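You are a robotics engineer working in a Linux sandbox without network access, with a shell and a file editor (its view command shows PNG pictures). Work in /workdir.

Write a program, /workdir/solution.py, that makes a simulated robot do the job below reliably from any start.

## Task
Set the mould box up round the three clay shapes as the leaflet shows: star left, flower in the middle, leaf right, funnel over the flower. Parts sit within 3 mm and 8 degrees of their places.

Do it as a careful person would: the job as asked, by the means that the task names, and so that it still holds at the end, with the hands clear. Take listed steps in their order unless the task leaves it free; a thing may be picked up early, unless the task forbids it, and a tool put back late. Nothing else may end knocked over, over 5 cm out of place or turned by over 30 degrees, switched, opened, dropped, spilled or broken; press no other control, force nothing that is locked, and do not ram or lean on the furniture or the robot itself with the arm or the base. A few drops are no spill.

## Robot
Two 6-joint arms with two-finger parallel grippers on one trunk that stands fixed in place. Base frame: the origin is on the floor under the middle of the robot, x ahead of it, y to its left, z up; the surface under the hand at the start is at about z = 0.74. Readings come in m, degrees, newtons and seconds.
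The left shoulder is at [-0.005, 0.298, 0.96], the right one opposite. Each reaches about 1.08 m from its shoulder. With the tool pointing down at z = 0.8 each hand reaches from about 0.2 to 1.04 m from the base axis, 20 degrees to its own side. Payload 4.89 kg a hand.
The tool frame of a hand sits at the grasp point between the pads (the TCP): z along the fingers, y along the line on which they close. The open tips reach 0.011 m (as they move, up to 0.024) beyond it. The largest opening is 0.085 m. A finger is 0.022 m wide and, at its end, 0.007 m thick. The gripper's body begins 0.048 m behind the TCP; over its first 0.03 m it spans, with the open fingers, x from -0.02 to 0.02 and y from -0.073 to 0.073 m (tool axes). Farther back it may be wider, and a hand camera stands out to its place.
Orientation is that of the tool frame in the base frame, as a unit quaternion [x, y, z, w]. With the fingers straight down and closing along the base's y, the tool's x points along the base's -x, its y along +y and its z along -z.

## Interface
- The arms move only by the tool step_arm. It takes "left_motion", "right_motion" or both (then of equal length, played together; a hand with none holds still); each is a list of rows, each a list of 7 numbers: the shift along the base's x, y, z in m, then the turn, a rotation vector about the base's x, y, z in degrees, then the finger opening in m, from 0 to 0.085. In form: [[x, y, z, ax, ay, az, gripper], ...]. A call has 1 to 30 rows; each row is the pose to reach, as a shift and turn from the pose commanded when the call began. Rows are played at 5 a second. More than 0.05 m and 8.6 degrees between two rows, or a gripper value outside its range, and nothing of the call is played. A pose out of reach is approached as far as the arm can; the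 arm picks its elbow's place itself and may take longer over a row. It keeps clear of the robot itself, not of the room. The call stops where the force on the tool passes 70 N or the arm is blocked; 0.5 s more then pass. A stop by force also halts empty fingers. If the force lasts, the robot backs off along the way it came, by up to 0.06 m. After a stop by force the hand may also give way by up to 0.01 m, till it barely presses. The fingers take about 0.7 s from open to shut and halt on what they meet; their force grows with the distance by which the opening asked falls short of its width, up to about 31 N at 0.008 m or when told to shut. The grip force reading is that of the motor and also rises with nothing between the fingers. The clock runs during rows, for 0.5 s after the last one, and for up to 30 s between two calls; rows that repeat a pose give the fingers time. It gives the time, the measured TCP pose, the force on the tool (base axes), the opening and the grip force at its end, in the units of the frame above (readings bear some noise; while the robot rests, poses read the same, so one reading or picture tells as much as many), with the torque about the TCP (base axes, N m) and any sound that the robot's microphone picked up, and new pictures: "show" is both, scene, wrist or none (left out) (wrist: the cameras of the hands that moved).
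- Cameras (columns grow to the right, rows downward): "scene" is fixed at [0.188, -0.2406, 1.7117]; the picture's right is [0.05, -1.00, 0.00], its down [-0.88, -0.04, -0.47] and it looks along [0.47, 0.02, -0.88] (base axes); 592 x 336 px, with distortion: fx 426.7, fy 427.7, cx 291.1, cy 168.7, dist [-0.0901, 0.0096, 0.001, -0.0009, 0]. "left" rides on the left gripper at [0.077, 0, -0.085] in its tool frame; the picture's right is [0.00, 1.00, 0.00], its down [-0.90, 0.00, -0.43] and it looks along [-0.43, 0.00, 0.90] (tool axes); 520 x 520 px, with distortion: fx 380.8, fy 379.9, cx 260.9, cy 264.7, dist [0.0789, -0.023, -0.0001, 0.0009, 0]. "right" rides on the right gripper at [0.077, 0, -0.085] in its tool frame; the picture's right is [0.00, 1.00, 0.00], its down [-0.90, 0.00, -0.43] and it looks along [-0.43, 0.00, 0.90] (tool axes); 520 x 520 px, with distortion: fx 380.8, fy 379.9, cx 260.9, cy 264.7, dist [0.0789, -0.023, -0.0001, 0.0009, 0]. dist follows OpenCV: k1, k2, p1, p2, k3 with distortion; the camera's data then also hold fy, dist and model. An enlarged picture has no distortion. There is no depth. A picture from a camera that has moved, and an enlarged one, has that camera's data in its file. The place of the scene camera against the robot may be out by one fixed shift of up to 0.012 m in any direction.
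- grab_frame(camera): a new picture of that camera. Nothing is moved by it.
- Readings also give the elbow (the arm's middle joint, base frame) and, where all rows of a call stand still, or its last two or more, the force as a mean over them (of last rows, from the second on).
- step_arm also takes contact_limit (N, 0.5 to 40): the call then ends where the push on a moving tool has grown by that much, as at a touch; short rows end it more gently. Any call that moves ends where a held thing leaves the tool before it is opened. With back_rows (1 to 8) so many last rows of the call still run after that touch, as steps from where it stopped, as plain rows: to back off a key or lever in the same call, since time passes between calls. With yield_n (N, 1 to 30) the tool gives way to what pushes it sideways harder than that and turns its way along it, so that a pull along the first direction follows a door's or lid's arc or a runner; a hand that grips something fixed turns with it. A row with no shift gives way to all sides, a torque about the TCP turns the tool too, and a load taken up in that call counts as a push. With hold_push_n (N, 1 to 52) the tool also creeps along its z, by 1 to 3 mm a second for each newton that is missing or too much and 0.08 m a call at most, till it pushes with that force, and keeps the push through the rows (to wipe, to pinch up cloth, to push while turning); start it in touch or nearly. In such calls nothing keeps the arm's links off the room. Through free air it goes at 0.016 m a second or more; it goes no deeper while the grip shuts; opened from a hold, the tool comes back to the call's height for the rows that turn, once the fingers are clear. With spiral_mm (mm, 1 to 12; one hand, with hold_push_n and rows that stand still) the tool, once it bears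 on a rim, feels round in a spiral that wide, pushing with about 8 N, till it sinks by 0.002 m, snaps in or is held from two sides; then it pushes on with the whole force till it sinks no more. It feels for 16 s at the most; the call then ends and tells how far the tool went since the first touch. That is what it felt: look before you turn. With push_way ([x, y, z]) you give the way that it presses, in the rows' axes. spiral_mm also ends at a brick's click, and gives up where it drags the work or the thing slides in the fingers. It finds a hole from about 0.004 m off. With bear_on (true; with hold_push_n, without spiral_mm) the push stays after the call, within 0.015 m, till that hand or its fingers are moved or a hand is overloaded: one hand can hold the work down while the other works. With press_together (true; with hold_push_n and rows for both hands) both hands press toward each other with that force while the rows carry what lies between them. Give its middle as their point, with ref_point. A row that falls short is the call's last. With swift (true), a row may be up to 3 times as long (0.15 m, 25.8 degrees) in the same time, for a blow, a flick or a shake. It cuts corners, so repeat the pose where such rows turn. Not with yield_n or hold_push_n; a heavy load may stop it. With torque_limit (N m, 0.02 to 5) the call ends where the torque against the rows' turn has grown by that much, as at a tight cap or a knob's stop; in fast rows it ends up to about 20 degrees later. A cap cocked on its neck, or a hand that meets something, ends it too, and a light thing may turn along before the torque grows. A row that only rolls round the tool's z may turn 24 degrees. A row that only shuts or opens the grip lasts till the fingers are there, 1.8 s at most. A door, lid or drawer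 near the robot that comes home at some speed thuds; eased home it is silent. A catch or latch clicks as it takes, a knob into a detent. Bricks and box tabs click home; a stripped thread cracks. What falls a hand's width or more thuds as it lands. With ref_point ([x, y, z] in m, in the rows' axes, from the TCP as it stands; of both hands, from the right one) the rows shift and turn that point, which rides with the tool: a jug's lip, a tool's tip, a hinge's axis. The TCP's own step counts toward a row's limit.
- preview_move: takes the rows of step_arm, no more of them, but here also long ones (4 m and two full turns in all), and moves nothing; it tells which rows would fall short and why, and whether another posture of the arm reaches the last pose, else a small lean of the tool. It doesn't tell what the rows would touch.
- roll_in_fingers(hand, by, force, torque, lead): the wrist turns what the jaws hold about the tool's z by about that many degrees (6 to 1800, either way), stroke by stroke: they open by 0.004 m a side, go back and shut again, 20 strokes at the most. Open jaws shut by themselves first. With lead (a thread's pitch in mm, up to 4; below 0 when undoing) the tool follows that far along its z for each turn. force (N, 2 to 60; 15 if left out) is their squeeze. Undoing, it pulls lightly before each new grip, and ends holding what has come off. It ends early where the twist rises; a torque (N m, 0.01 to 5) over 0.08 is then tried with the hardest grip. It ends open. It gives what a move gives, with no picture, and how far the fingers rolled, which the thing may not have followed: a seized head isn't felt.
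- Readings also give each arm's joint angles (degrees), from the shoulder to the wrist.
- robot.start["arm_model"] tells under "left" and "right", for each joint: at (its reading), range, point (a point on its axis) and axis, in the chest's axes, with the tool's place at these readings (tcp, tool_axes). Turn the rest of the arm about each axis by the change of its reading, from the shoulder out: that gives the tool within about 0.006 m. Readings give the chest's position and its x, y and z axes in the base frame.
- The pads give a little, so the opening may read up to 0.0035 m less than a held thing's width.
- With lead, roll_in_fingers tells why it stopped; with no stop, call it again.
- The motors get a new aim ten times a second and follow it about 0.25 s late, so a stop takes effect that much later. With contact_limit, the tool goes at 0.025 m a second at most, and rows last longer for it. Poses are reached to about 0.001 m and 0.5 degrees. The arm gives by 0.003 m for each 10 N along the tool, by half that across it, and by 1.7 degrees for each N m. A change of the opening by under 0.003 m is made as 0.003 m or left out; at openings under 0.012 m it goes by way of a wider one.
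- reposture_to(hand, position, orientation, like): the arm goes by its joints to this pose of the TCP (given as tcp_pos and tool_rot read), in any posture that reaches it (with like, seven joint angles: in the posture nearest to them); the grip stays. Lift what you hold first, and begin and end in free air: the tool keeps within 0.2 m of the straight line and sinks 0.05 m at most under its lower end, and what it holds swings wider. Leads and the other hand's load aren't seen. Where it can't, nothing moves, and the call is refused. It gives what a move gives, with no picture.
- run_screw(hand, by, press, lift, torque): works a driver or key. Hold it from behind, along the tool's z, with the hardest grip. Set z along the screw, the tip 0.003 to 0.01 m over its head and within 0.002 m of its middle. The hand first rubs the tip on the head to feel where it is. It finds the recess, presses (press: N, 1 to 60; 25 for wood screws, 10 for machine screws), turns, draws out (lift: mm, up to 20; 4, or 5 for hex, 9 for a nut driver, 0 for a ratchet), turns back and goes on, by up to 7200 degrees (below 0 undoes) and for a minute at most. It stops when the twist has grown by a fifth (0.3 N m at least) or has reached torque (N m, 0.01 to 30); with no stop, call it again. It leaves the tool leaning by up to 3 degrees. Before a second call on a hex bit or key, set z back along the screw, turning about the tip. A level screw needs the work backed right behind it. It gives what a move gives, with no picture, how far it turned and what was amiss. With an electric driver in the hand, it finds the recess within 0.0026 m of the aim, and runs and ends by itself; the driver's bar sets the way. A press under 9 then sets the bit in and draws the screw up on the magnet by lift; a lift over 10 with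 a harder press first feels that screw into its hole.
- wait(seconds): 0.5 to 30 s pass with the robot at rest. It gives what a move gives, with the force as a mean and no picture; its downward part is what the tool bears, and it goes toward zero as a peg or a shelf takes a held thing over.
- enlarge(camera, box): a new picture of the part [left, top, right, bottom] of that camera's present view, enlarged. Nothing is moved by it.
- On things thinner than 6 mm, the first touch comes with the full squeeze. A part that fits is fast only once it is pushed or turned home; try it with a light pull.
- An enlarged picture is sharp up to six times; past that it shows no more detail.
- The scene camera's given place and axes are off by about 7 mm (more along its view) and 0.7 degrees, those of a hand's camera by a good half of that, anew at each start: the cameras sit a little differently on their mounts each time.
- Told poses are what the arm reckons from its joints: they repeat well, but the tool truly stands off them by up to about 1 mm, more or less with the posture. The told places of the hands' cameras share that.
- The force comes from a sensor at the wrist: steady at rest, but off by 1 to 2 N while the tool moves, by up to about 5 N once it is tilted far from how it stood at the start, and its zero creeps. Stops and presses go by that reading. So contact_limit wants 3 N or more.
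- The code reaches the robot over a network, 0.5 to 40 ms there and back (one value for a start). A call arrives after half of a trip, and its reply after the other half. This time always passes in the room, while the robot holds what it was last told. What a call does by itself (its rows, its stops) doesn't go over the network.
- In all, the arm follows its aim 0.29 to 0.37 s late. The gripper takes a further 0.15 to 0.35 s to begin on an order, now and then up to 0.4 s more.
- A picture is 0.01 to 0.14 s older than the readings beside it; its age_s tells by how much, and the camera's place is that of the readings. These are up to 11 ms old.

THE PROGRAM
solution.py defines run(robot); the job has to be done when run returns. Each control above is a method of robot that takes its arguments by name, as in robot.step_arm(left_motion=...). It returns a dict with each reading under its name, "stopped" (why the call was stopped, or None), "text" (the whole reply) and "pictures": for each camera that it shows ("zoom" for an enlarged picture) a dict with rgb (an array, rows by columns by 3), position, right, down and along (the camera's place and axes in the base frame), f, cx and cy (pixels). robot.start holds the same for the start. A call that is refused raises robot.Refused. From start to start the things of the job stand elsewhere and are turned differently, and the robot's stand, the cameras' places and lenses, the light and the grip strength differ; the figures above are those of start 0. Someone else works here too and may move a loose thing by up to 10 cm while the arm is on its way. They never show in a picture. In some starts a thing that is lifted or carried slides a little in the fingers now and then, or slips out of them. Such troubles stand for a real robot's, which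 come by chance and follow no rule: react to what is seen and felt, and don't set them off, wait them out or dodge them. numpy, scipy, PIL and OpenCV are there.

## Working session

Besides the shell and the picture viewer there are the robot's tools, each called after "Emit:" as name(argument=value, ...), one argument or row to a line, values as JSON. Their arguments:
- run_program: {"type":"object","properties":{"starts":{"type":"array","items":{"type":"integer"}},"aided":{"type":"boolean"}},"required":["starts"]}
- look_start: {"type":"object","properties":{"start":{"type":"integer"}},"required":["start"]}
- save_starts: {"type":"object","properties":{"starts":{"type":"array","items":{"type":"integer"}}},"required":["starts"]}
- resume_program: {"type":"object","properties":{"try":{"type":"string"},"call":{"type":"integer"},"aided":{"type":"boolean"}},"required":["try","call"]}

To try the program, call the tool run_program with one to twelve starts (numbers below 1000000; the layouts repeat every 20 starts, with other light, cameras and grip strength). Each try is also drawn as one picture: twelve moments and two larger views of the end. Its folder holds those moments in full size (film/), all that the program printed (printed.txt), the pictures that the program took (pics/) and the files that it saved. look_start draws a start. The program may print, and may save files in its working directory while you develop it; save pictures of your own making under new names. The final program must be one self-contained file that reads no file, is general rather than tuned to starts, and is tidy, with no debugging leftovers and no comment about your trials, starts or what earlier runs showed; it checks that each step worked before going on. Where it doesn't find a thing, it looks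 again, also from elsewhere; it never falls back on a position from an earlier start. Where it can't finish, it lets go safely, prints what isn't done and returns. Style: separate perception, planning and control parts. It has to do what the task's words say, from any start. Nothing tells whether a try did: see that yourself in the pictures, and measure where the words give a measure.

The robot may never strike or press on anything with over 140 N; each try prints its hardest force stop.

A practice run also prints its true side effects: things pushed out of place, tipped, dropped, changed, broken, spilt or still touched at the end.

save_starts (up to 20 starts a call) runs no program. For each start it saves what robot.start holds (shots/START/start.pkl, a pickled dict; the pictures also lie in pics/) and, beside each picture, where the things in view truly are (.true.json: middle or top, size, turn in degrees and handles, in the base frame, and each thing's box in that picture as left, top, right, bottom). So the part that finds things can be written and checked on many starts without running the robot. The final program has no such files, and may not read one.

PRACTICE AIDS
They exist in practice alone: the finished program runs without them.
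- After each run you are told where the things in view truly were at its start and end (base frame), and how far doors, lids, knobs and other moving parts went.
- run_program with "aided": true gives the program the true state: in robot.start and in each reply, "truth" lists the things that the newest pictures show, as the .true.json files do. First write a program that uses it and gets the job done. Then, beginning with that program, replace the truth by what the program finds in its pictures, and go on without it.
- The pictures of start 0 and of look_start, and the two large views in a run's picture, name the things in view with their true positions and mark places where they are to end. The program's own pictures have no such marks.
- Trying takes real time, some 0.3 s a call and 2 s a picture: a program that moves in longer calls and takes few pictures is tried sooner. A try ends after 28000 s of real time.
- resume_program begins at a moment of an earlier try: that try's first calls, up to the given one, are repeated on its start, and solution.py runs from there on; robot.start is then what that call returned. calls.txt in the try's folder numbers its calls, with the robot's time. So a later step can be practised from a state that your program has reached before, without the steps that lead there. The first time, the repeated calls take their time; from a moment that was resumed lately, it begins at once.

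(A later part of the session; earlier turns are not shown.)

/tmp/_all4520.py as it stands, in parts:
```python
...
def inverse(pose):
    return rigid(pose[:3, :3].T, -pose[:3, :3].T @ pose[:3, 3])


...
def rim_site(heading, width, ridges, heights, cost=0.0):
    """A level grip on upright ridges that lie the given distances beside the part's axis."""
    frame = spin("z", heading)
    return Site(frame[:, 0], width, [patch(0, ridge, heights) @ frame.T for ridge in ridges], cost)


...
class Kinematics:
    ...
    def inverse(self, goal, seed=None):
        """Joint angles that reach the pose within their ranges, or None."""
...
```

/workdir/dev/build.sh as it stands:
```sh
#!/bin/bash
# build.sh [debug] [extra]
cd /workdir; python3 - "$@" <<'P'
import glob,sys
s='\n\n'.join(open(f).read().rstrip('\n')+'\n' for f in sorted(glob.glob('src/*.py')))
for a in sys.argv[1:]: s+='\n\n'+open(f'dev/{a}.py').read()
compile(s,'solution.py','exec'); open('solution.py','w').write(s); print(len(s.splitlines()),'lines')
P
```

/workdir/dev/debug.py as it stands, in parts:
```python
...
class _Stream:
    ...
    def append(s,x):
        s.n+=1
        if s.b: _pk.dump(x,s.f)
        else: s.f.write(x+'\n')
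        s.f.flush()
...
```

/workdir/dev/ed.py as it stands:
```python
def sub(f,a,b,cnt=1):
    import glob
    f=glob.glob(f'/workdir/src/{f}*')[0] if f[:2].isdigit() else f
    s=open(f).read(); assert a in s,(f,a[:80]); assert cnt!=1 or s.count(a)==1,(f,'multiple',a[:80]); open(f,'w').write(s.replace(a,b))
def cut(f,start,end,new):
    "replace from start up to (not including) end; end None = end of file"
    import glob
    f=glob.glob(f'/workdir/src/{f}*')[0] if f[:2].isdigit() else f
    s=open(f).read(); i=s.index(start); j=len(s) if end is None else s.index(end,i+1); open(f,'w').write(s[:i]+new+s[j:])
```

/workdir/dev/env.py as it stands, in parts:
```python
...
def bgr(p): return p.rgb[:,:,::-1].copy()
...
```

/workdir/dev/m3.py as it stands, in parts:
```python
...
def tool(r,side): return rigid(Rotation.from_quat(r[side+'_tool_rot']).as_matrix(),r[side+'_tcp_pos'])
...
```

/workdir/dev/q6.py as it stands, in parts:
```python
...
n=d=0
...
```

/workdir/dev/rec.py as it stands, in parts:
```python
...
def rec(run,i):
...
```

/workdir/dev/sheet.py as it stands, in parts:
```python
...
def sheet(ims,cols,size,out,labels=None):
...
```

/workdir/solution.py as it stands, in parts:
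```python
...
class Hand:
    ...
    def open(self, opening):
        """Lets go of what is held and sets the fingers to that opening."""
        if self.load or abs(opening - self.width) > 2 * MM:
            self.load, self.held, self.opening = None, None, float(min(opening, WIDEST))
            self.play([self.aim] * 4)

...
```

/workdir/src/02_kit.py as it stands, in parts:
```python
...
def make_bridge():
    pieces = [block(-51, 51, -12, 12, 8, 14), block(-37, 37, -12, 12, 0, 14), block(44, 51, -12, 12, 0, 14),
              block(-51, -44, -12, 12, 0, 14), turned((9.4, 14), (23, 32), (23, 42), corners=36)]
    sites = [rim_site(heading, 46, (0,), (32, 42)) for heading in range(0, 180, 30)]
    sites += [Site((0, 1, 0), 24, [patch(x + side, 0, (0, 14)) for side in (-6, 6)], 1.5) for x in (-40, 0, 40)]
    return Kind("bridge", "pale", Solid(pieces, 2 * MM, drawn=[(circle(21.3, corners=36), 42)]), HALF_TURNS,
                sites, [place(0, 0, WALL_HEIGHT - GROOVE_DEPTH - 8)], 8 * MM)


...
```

```bash
cd /workdir/dev; export PYTHONPATH=.:$PYTHONPATH; cat > q10.py <<'E'
from rec import *
R=rec('025',77)
for k in list(range(149,159))+list(range(174,184)):
    p=R['P'][k]; T={t['name']:t for t in p.o['truth']}
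    print(k,p.o['where'].split('/')[-1],(p.tool[:3,3]*1e3).round(1),p.tool[:3,1].round(2),round(p.opening*1e3,1),[ (n.split()[-1],T[n]['centre']) for n in T if 'bridge' in n or 'base' in n],(p.o['scene']['base'][:3,3]*1e3).round(1))
sheet([bgr(R['P'][k]) for k in (152,153,154,155,177,178,179,180)],4,380,'/workdir/pics/a77.png',[152,153,154,155,177,178,179,180])
E
python3 q10.py; for f in ../runs/02[145]_start*/log.txt; do grep -A4 -E "done insert" $f | grep -E "fit [0-9]+ bridge" | tail -1 >/dev/null; awk -v f=$f '/PLAN bridge/{b=1} b&&/done insert/{c=1} c&&/fit [0-9]+ bridge/{n++; if(n==2){print substr(f,9,11), $0}}' $f | cut -c1-130; done
```

```text
149 take [ 700.5 -435.4  843.3] [-0.7  -0.71 -0.  ] 54.8 [('bridge', [0.701, -0.436, 0.773]), ('base', [0.728, -0.08, 0.763])] [727.4 -79.7 773.1]
150 measure_load [728.4 -79.  904. ] [-0.87 -0.5   0.  ] 44.7 [('bridge', [0.729, -0.079, 0.874]), ('base', [0.728, -0.08, 0.763])] [727.4 -79.7 773.1]
151 measure_seat [728.4 -79.  904. ] [-0.87 -0.5   0.  ] 44.7 [('bridge', [0.729, -0.079, 0.874]), ('base', [0.728, -0.08, 0.763])] [727.4 -79.7 773.1]
152 measure_load [728.8 -80.  872.4] [-0.86 -0.51  0.01] 44.7 [('bridge', [0.729, -0.08, 0.843]), ('base', [0.728, -0.08, 0.763])] [727.5 -79.9 773.1]
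153 measure_seat [728.8 -80.  872.4] [-0.86 -0.51  0.01] 44.7 [('bridge', [0.729, -0.08, 0.843]), ('base', [0.728, -0.08, 0.763])] [727.5 -79.9 773.1]
154 confirm [728.9 -80.5 897.3] [-0.87 -0.5   0.01] 52.1 [('bridge', [0.728, -0.078, 0.827]), ('base', [0.728, -0.08, 0.763])] [727.4 -79.8 773.3]
155 confirm [728.9 -80.5 897.3] [-0.87 -0.5   0.01] 52.1 [('bridge', [0.728, -0.078, 0.827]), ('base', [0.728, -0.08, 0.763])] [727.1 -79.8 773.2]
156 measure [672.3 -68.  963. ] [ 0.14  0.99 -0.  ] 84.8 [('bridge', [0.728, -0.078, 0.827]), ('base', [0.728, -0.08, 0.763])] [727.1 -79.8 773.2]
157 measure [ 701.8 -129.5  963.3] [-0.92  0.4  -0.  ] 84.8 [('bridge', [0.728, -0.078, 0.827]), ('base', [0.728, -0.08, 0.763])] [727.1 -79.8 773.2]
158 measure [ 701.8 -129.5  963.3] [-0.92  0.4  -0.  ] 84.8 [('bridge', [0.728, -0.078, 0.827]), ('base', [0.728, -0.08, 0.763])] [727.1 -79.8 773.2]
174 take [727.2 -77.9 896.5] [-0.87 -0.5  -0.01] 54.8 [('bridge', [0.728, -0.078, 0.827]), ('base', [0.728, -0.08, 0.763])] [727.1 -79.9 773.4]
175 measure_load [727.2 -79.1 905.2] [-0.86 -0.5  -0.01] 44.7 [('bridge', [0.728, -0.08, 0.875]), ('base', [0.728, -0.08, 0.763])] [727.1 -79.9 773.4]
176 measure_seat [727.2 -79.1 905.2] [-0.86 -0.5  -0.01] 44.7 [('bridge', [0.728, -0.08, 0.875]), ('base', [0.728, -0.08, 0.763])] [727.1 -79.9 773.4]
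177 measure_load [727.7 -79.1 872.2] [-0.86 -0.5   0.01] 44.7 [('bridge', [0.728, -0.08, 0.842]), ('base', [0.728, -0.08, 0.763])] [727.3 -79.7 773.1]
178 measure_seat [727.7 -79.1 872.2] [-0.86 -0.5   0.01] 44.7 [('bridge', [0.728, -0.08, 0.842]), ('base', [0.728, -0.08, 0.763])] [727.3 -79.7 773.1]
179 confirm [727.5 -79.4 896.4] [-0.86 -0.51  0.  ] 52.1 [('bridge', [0.728, -0.082, 0.827]), ('base', [0.728, -0.08, 0.763])] [727.4 -79.8 772.9]
180 confirm [727.5 -79.4 896.4] [-0.86 -0.51  0.  ] 52.1 [('bridge', [0.728, -0.082, 0.827]), ('base', [0.728, -0.08, 0.763])] [727.4 -79.6 772.9]
181 measure [672.4 -68.  962.6] [0.14 0.99 0.  ] 84.8 [('bridge', [0.728, -0.082, 0.827]), ('base', [0.728, -0.08, 0.763])] [727.4 -79.6 772.9]
182 measure [ 701.7 -129.1  962.5] [-0.92  0.39  0.  ] 84.8 [('bridge', [0.728, -0.082, 0.827]), ('base', [0.728, -0.08, 0.763])] [727.4 -79.6 772.9]
183 measure [ 701.7 -129.1  962.5] [-0.92  0.39  0.  ] 84.8 [('bridge', [0.728, -0.082, 0.827]), ('base', [0.728, -0.08, 0.763])] [727.4 -79.6 772.9]
021_start56 [974s cpu85]    fit 367 bridge pics [156] sup 0.83/1.00 n332 d [ 0.4 -0.5  0.1] [ 0.4 -0.3 -0.2]
021_start57 [799s cpu76]    fit 345 bridge pics [148] sup 0.81/1.00 n330 d [0.2 0.3 0.6] [ 0.4 -0.5 -0.4]
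021_start58 [995s cpu92]    fit 437 bridge pics [185] sup 0.76/1.00 n416 d [-0.1 -0.3 -0.2] [ 0.4 -0.4  0.1]
021_start59 [832s cpu77]    fit 354 bridge pics [152] sup 0.83/1.00 n385 d [-0.  -0.4  0.1] [ 0.4 -0.5  0.2]
021_start60 [900s cpu83]    fit 381 bridge pics [163] sup 0.78/1.00 n396 d [ 0.2  0.1 -0.2] [ 0.3 -0.1 -0.2]
021_start61 [925s cpu82]    fit 350 bridge pics [151] sup 0.82/1.00 n403 d [0.2 0.3 0.1] [ 0.1 -0.3 -0. ]
021_start62 [1075s cpu92]    fit 435 bridge pics [178] sup 0.86/1.00 n330 d [ 0.1  0.6 -0.4] [0.3 0.2 0.1]
021_start63 [1270s cpu129]    fit 446 bridge pics [200] sup 0.77/1.00 n378 d [-0.3  0.3 -0.4] [ 0.3 -0.  -0. ]
021_start64 [966s cpu81]    fit 394 bridge pics [163] sup 0.73/1.00 n384 d [-0.1  0.5 -0.3] [ 0.4  0.1 -0.3]
024_start66 [911s cpu75]    fit 364 bridge pics [153] sup 0.83/1.00 n331 d [-0.3 -0.1 -0.1] [0.2 0.  0.2]
024_start67 [953s cpu83]    fit 386 bridge pics [164] sup 0.85/1.00 n331 d [ 0.2  0.4 -0.2] [0.2 0.1 0.1]
024_start68 [775s cpu75]    fit 340 bridge pics [147] sup 0.80/1.00 n385 d [-0.4  0.2  0.2] [ 0.2 -0.1  0.5]
024_start69 [824s cpu75]    fit 352 bridge pics [156] sup 0.81/1.00 n330 d [-0.3 -0.5  0.4] [ 0.3 -0.4  0.1]
024_start70 [914s cpu90]    fit 377 bridge pics [157] sup 0.84/1.00 n330 d [-0.2 -0.1  0.1] [0.1 0.1 0.1]
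024_start71 [2858s cpu1088]    fit 845 bridge pics [352] sup 0.78/1.00 n396 d [ 0.3 -0.6  0. ] [ 0.5 -0.2 -0.4]
024_start72 [1092s cpu94]    fit 465 bridge pics [189] sup 0.76/1.00 n400 d [ 0.2  0.7 -0.2] [ 0.4 -0.2  0.4]
024_start73 [963s cpu94]    fit 396 bridge pics [157] sup 0.81/1.00 n390 d [-0.2  0.  -0.3] [ 0.2  0.1 -0.5]
024_start74 [822s cpu79]    fit 352 bridge pics [153] sup 0.78/1.00 n385 d [0.3 0.1 0.1] [0.2 0.  0. ]
024_start75 [932s cpu94]    fit 397 bridge pics [166] sup 0.82/1.00 n388 d [ 0.2 -1.3 -0.2] [ 0.1  0.  -0.4]
025_start71 [1346s cpu123]    fit 706 bridge pics [214] sup 0.81/1.00 n396 d [-0.3 -0.1 -0.2] [ 0.  0. -0.]
025_start72 [1378s cpu139]    fit 646 bridge pics [217] sup 0.83/1.00 n330 d [-0.3 -0.2 -0.1] [0.2 0.1 0.1]
025_start76 [1224s cpu131]    fit 578 bridge pics [194] sup 0.76/1.00 n405 d [-0.1 -1.2 -0.1] [ 0.2 -0.4  0.4]
025_start77 [880s cpu81]    fit 468 bridge pics [155] sup 0.84/1.00 n403 d [-0.1  2.   0.2] [ 0.  -0.2  0.1]
025_start78 [1030s cpu93]    fit 518 bridge pics [169] sup 0.72/1.00 n385 d [ 0.5 -0.2  0.3] [ 0.4 -0.3 -0.1]
025_start91 [910s cpu87]    fit 511 bridge pics [151] sup 0.79/1.00 n419 d [-0.4  0.3 -0.2] [-0.  -0.3 -0.1]
```

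View /workdir/pics/a77.png

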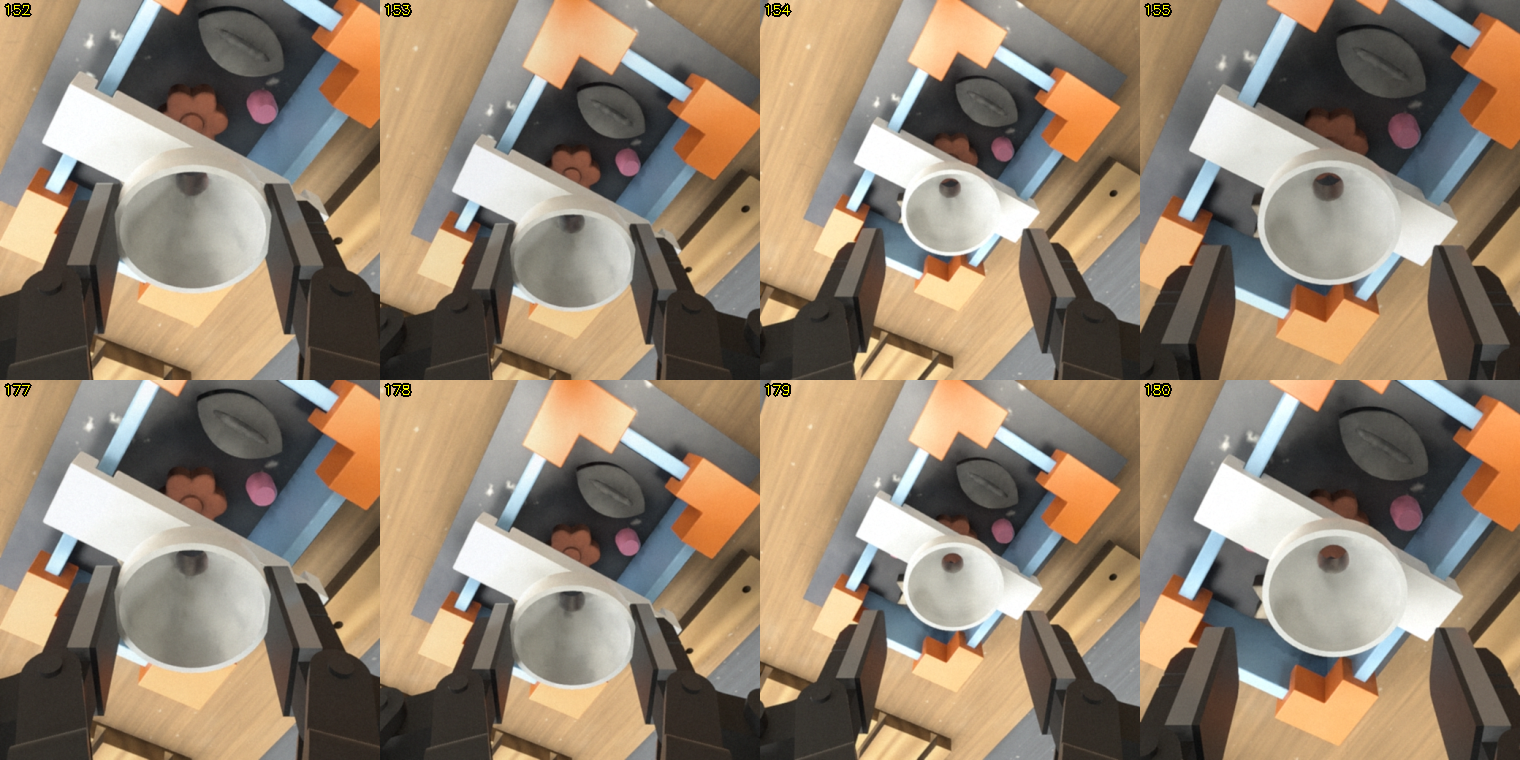

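```bash
cd /workdir/dev; export PYTHONPATH=.:$PYTHONPATH; cat > q11.py <<'E'
from rec import *
import re
rows=[]
for d in sorted(glob.glob('/workdir/runs/0[12][0-9]_start*')):
    run,st=d.split('/')[-1].split('_start')
    if run in('019','020','022','023'): continue
    try: R=rec(run,int(st))
    except Exception: continue
    P=[p for p in R['P'] if p.o['where'].endswith('confirm')]
    for k,(n,pics,p0,p1) in enumerate(R['fits']):
        if n=='bridge' and len(pics)==1 and R['P'][pics[0]].o['where'].endswith('confirm') and (k+1==len(R['fits']) or R['fits'][k+1][1]!=pics):
            p=R['P'][pics[0]]; b=p.o['scene']['base']; off=(inverse(b)@p1)[1,3]*1e3
            rows.append((round(np.degrees(np.arccos(min(1,abs(p.tool[:3,1]@b[:3,0]))))/15)*15,round(p.opening*1e3),off))
    del R
for h in sorted({r[:1] for r in rows}):
    v=np.array([r[2] for r in rows if r[:1]==h]); print(h,len(v),'rms',np.sqrt((v**2).mean()).round(2),'max',np.abs(v).max().round(2))
E
timeout 550 python3 q11.py
```

```text
(0,) 5 rms 0.55 max 1.01
(30,) 22 rms 1.1 max 2.43
(60,) 27 rms 0.67 max 1.78
(90,) 15 rms 0.43 max 0.77
```

```bash
cd /workdir/dev; export PYTHONPATH=.:$PYTHONPATH; cat > e4.py <<'E'
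from ed import *
sub('02','''    sites = [rim_site(heading, 46, (0,), (32, 42)) for heading in range(0, 180, 30)]
''','''    sites = [rim_site(heading, 46, (0,), (32, 42), 0.6 * (heading % 90 > 0)) for heading in range(0, 180, 30)]
''')
E
python3 e4.py; cat > q12.py <<'E'
from rec import *
import re
for st,word in ((71,'leaf'),(76,'clip'),(78,'star'),(72,'stud'),(76,'stud')):
    R=rec('025',st); last=None; print('==',st,word)
    for p in R['P']:
        ts=sorted(tuple(t['centre']) for t in p.o['truth'] or [] if word in t['name'])
        if ts and (last is None or any(min(np.linalg.norm(np.subtract(t,u)) for u in last)>.004 for t in ts)):
            print(p.n,'call',p.o['call'],p.o['where'][-30:],[t for t in ts if last is None or min(np.linalg.norm(np.subtract(t,u)) for u in last)>.004])
            last=(last or [])+ts
        if word!='clip' and p.n>95: break
    del R
E
python3 q12.py | cut -c1-200; grep -n -B12 "TROUBLE in advance/mount/hand_over/travel" ../runs/025_start76/log.txt | cut -c1-150
```

```text
== 71 leaf
0 call 3 find_kit [(0.45, -0.005, 0.752)]
49 call 123 advance/mount/take [(0.376, 0.067, 0.75)]
54 call 137 survey [(0.883, 0.018, 0.873)]
77 call 210 ance/mount/insert/measure_load [(0.628, -0.021, 0.825)]
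79 call 214 ance/mount/insert/measure_load [(0.629, -0.023, 0.792)]
81 call 220 advance/mount/confirm [(0.628, -0.022, 0.775)]
== 76 clip
0 call 3 find_kit [(0.635, -0.182, 0.761), (0.635, 0.101, 0.761), (0.674, -0.246, 0.761), (0.798, -0.213, 0.761)]
141 call 413 ance/mount/insert/measure_load [(0.645, -0.09, 0.862)]
143 call 417 ance/mount/insert/measure_load [(0.645, -0.091, 0.829)]
145 call 423 advance/mount/confirm [(0.645, -0.091, 0.811)]
150 call 439 ance/mount/insert/measure_load [(0.712, 0.03, 0.861)]
152 call 443 ance/mount/insert/measure_load [(0.712, 0.031, 0.828)]
154 call 449 advance/mount/confirm [(0.711, 0.031, 0.811)]
158 call 459 advance/mount/take [(0.666, -0.297, 0.761)]
171 call 494 ance/mount/insert/measure_load [(0.711, -0.092, 0.862)]
173 call 498 ance/mount/insert/measure_load [(0.711, -0.091, 0.83)]
175 call 504 advance/mount/confirm [(0.711, -0.091, 0.811)]
180 call 519 ance/mount/insert/measure_load [(0.645, 0.03, 0.862)]
182 call 523 ance/mount/insert/measure_load [(0.645, 0.031, 0.83)]
184 call 529 advance/mount/confirm [(0.646, 0.031, 0.811)]
== 78 star
0 call 3 find_kit [(0.563, -0.291, 0.763)]
59 call 159 survey [(0.606, -0.323, 0.764)]
76 call 204 ance/mount/insert/measure_load [(0.628, -0.038, 0.825)]
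78 call 208 ance/mount/insert/measure_load [(0.628, -0.038, 0.792)]
80 call 214 advance/mount/confirm [(0.628, -0.038, 0.775)]
== 72 stud
0 call 3 find_kit [(0.555, 0.04, 0.764), (0.578, 0.073, 0.764)]
24 call 60 ance/mount/insert/measure_load [(0.651, -0.051, 0.826)]
26 call 64 ance/mount/insert/measure_load [(0.652, -0.051, 0.793)]
28 call 70 advance/mount/confirm [(0.652, -0.051, 0.776)]
33 call 88 survey [(0.583, -0.017, 0.758)]
45 call 126 survey [(0.43, -0.082, 0.746)]
57 call 161 survey [(0.458, -0.08, 0.746)]
69 call 193 e/mount/hand_over/measure_load [(0.549, -0.002, 0.975)]
71 call 205 ance/mount/insert/measure_load [(0.702, -0.01, 0.826)]
73 call 209 ance/mount/insert/measure_load [(0.704, -0.009, 0.792)]
75 call 215 advance/mount/confirm [(0.705, -0.009, 0.776)]
== 76 stud
0 call 3 find_kit [(0.483, 0.063, 0.746), (0.498, -0.262, 0.752)]
24 call 62 survey [(0.424, 0.063, 0.752)]
36 call 98 survey [(0.402, 0.015, 0.746)]
50 call 135 e/mount/hand_over/measure_load [(0.65, 0.003, 0.975)]
52 call 147 ance/mount/insert/measure_load [(0.703, -0.01, 0.825)]
54 call 151 ance/mount/insert/measure_load [(0.704, -0.01, 0.793)]
56 call 157 advance/mount/confirm [(0.704, -0.009, 0.776)]
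61 call 173 ance/mount/insert/measure_load [(0.652, -0.052, 0.826)]
63 call 177 ance/mount/insert/measure_load [(0.653, -0.051, 0.793)]
65 call 183 advance/mount/confirm [(0.652, -0.051, 0.776)]
32-[102s cpu35] survey [('long wall', None, 583, 190, 780, 0), ('short wall', None, 638, 189, 780, 0), ('long wall', None, 693, 189, 780, 0), ('short 
33-[142s cpu35]    fit 30 stud pics [21, 22] sup 0.94/1.00 n269 d [0.3 0.4 0.2] [ 2.6  1.5 -0.8]
34-[142s cpu36]    search 31 stud [483.  62. 746.] pics [21, 22] sup 0.95/1.00 [481.6  63.  746.6] t92.9 y80.5
35-[142s cpu36] measured left stud [483.7  62.9 746.5] [481.6  63.  746.6] t92.9 y87.4
36-[142s cpu48] PLAN stud cost 7.8 left->right w 5/13 gripcost 1.1 tilt 3/0 seat 0 tcp [ 0.  0. 26.]
37-[159s cpu48]    fit 32 stud pics [23] sup 0.99/1.00 n138 d [-0.4 -0.   0.4] [ 0. -0.  0.]
38-[159s cpu48]    fit 33 stud pics [23] sup 0.98/1.00 n138 d [-0.4 -0.   0.4] [ 0.  -0.   0.1]
39-[159s cpu48]    fit 34 stud pics [23] sup 0.98/1.00 n138 d [-0.  0.  0.] [ 0.  -0.   0.1]
40-[161s cpu48]   creep  err [-0.04 -0.06 -0.4 ] 0.11 F [-0.2 -0.7  0.1] call 53
41-[164s cpu48]   creep  err [0.46 0.12 0.18] 0.11 F [-0.3 -0.5  0.5] call 54
42-[166s cpu48]  shut 4.7 vs 5.2
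43-[170s cpu48] STOPPED stopped in row 7 (left hand): the held thing left the tool; the commanded pose is now the measured one call 57
44:[170s cpu48] TROUBLE in advance/mount/hand_over/travel the stud has left the left hand
--
61-[220s cpu52] survey [('long wall', None, 583, 190, 780, 0), ('short wall', None, 638, 189, 780, 0), ('long wall', None, 693, 189, 780, 0), ('short 
62-[237s cpu52]    fit 51 stud pics [33, 34] sup 0.77/1.00 n205 d [ 0.1  0.6 -0.5] [ 1.7 -1.8 -4. ]
63-[237s cpu52]    search 52 stud [424.  63. 747.] pics [33, 34] sup 0.94/1.00 [424.1  63.3 754.6] t179.6 y135.5
64-[237s cpu52] measured left stud [424.1  63.3 752.5] [424.1  63.3 754.6] t179.6 y-115.7
65-[237s cpu66] PLAN stud cost 7.4 left->right w 5/13 gripcost 0.8 tilt 0/0 seat 0 tcp [ 0.  0. 26.]
66-[256s cpu66]    fit 53 stud pics [35] sup 0.88/1.00 n138 d [ 0.1 -0.7 -0.8] [-0.  0.  0.]
67-[256s cpu66]    fit 54 stud pics [35] sup 0.88/1.00 n138 d [0.  0.3 0.3] [-0.1 -0.   0. ]
68-[256s cpu66]    fit 55 stud pics [35] sup 0.88/1.00 n138 d [-0.  0.  0.] [-0.1 -0.   0. ]
69-[258s cpu66]   creep  err [ 0.27 -0.6  -0.05] 0.04 F [-0.2  0.1  0.3] call 89
70-[260s cpu66]   creep  err [-0.67  0.3   0.35] 0.08 F [0.1 0.1 0.6] call 90
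71-[263s cpu66]  shut 4.7 vs 5.2
72-[267s cpu66] STOPPED stopped in row 6 (left hand): the held thing left the tool; the commanded pose is now the measured one call 93
73:[267s cpu66] TROUBLE in advance/mount/hand_over/travel the stud has left the left hand
```

```bash
cd /workdir; dev/build.sh; awk 'length>120 {print "long line "FNR}' solution.py; python3 - <<'E'
import ast,re,collections
s=open('/workdir/solution.py').read(); t=ast.parse(s)
words=collections.Counter(re.findall(r'[A-Za-z_]\w*',s))
names=set()
for n in ast.walk(t):
    if isinstance(n,(ast.FunctionDef,ast.ClassDef)): names.add(n.name)
    elif isinstance(n,ast.Name) and isinstance(n.ctx,ast.Store): names.add(n.id)
    elif isinstance(n,ast.Attribute) and isinstance(n.ctx,ast.Store): names.add(n.attr)
    elif isinstance(n,ast.alias): names.add((n.asname or n.name).split('.')[-1])
print('used once:',[n for n in sorted(names) if words[n]<2 and not n.startswith('__')])
E
grep -nE "truth|pickle|imwrite|\bopen\(['\"]|np\.(load|save)|TODO|debug|trial|earlier run" solution.py; sed -n 1,18p solution.py; grep -n "print(" solution.py; cp solution.py /tmp/solution_final1.py; md5sum solution.py
```

```text
2336 lines
used once: ['run']
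"""Sets the mould box up round the three clay shapes, in the order of the leaflet.

Perception finds the parts by colour and measures them by matching the edges of their models to
hand-camera pictures. Planning picks grips that are clear of everything both where a part lies
and where it goes, and passes a part from hand to hand where it has to be turned over. Control
moves the arms and lowers each part into its place by touch.
"""
import collections
import functools
import itertools
from dataclasses import dataclass, field, replace

import cv2
import numpy as np
from scipy.sparse import csr_matrix
from scipy.spatial.transform import Rotation


2088:                print("Trouble:", trouble)
2131:        print(f"The {part.kind.name} is in place.")
2312:                print("Trouble:", trouble)
2319:                print("Trouble:", trouble)
2333:        print("Giving up:", trouble)
2336:    print("Not in place: " + ", ".join(undone) if undone else "The mould box is set up.")
1a1870a2caa9189ef0838126ee83e4d5  solution.py
```

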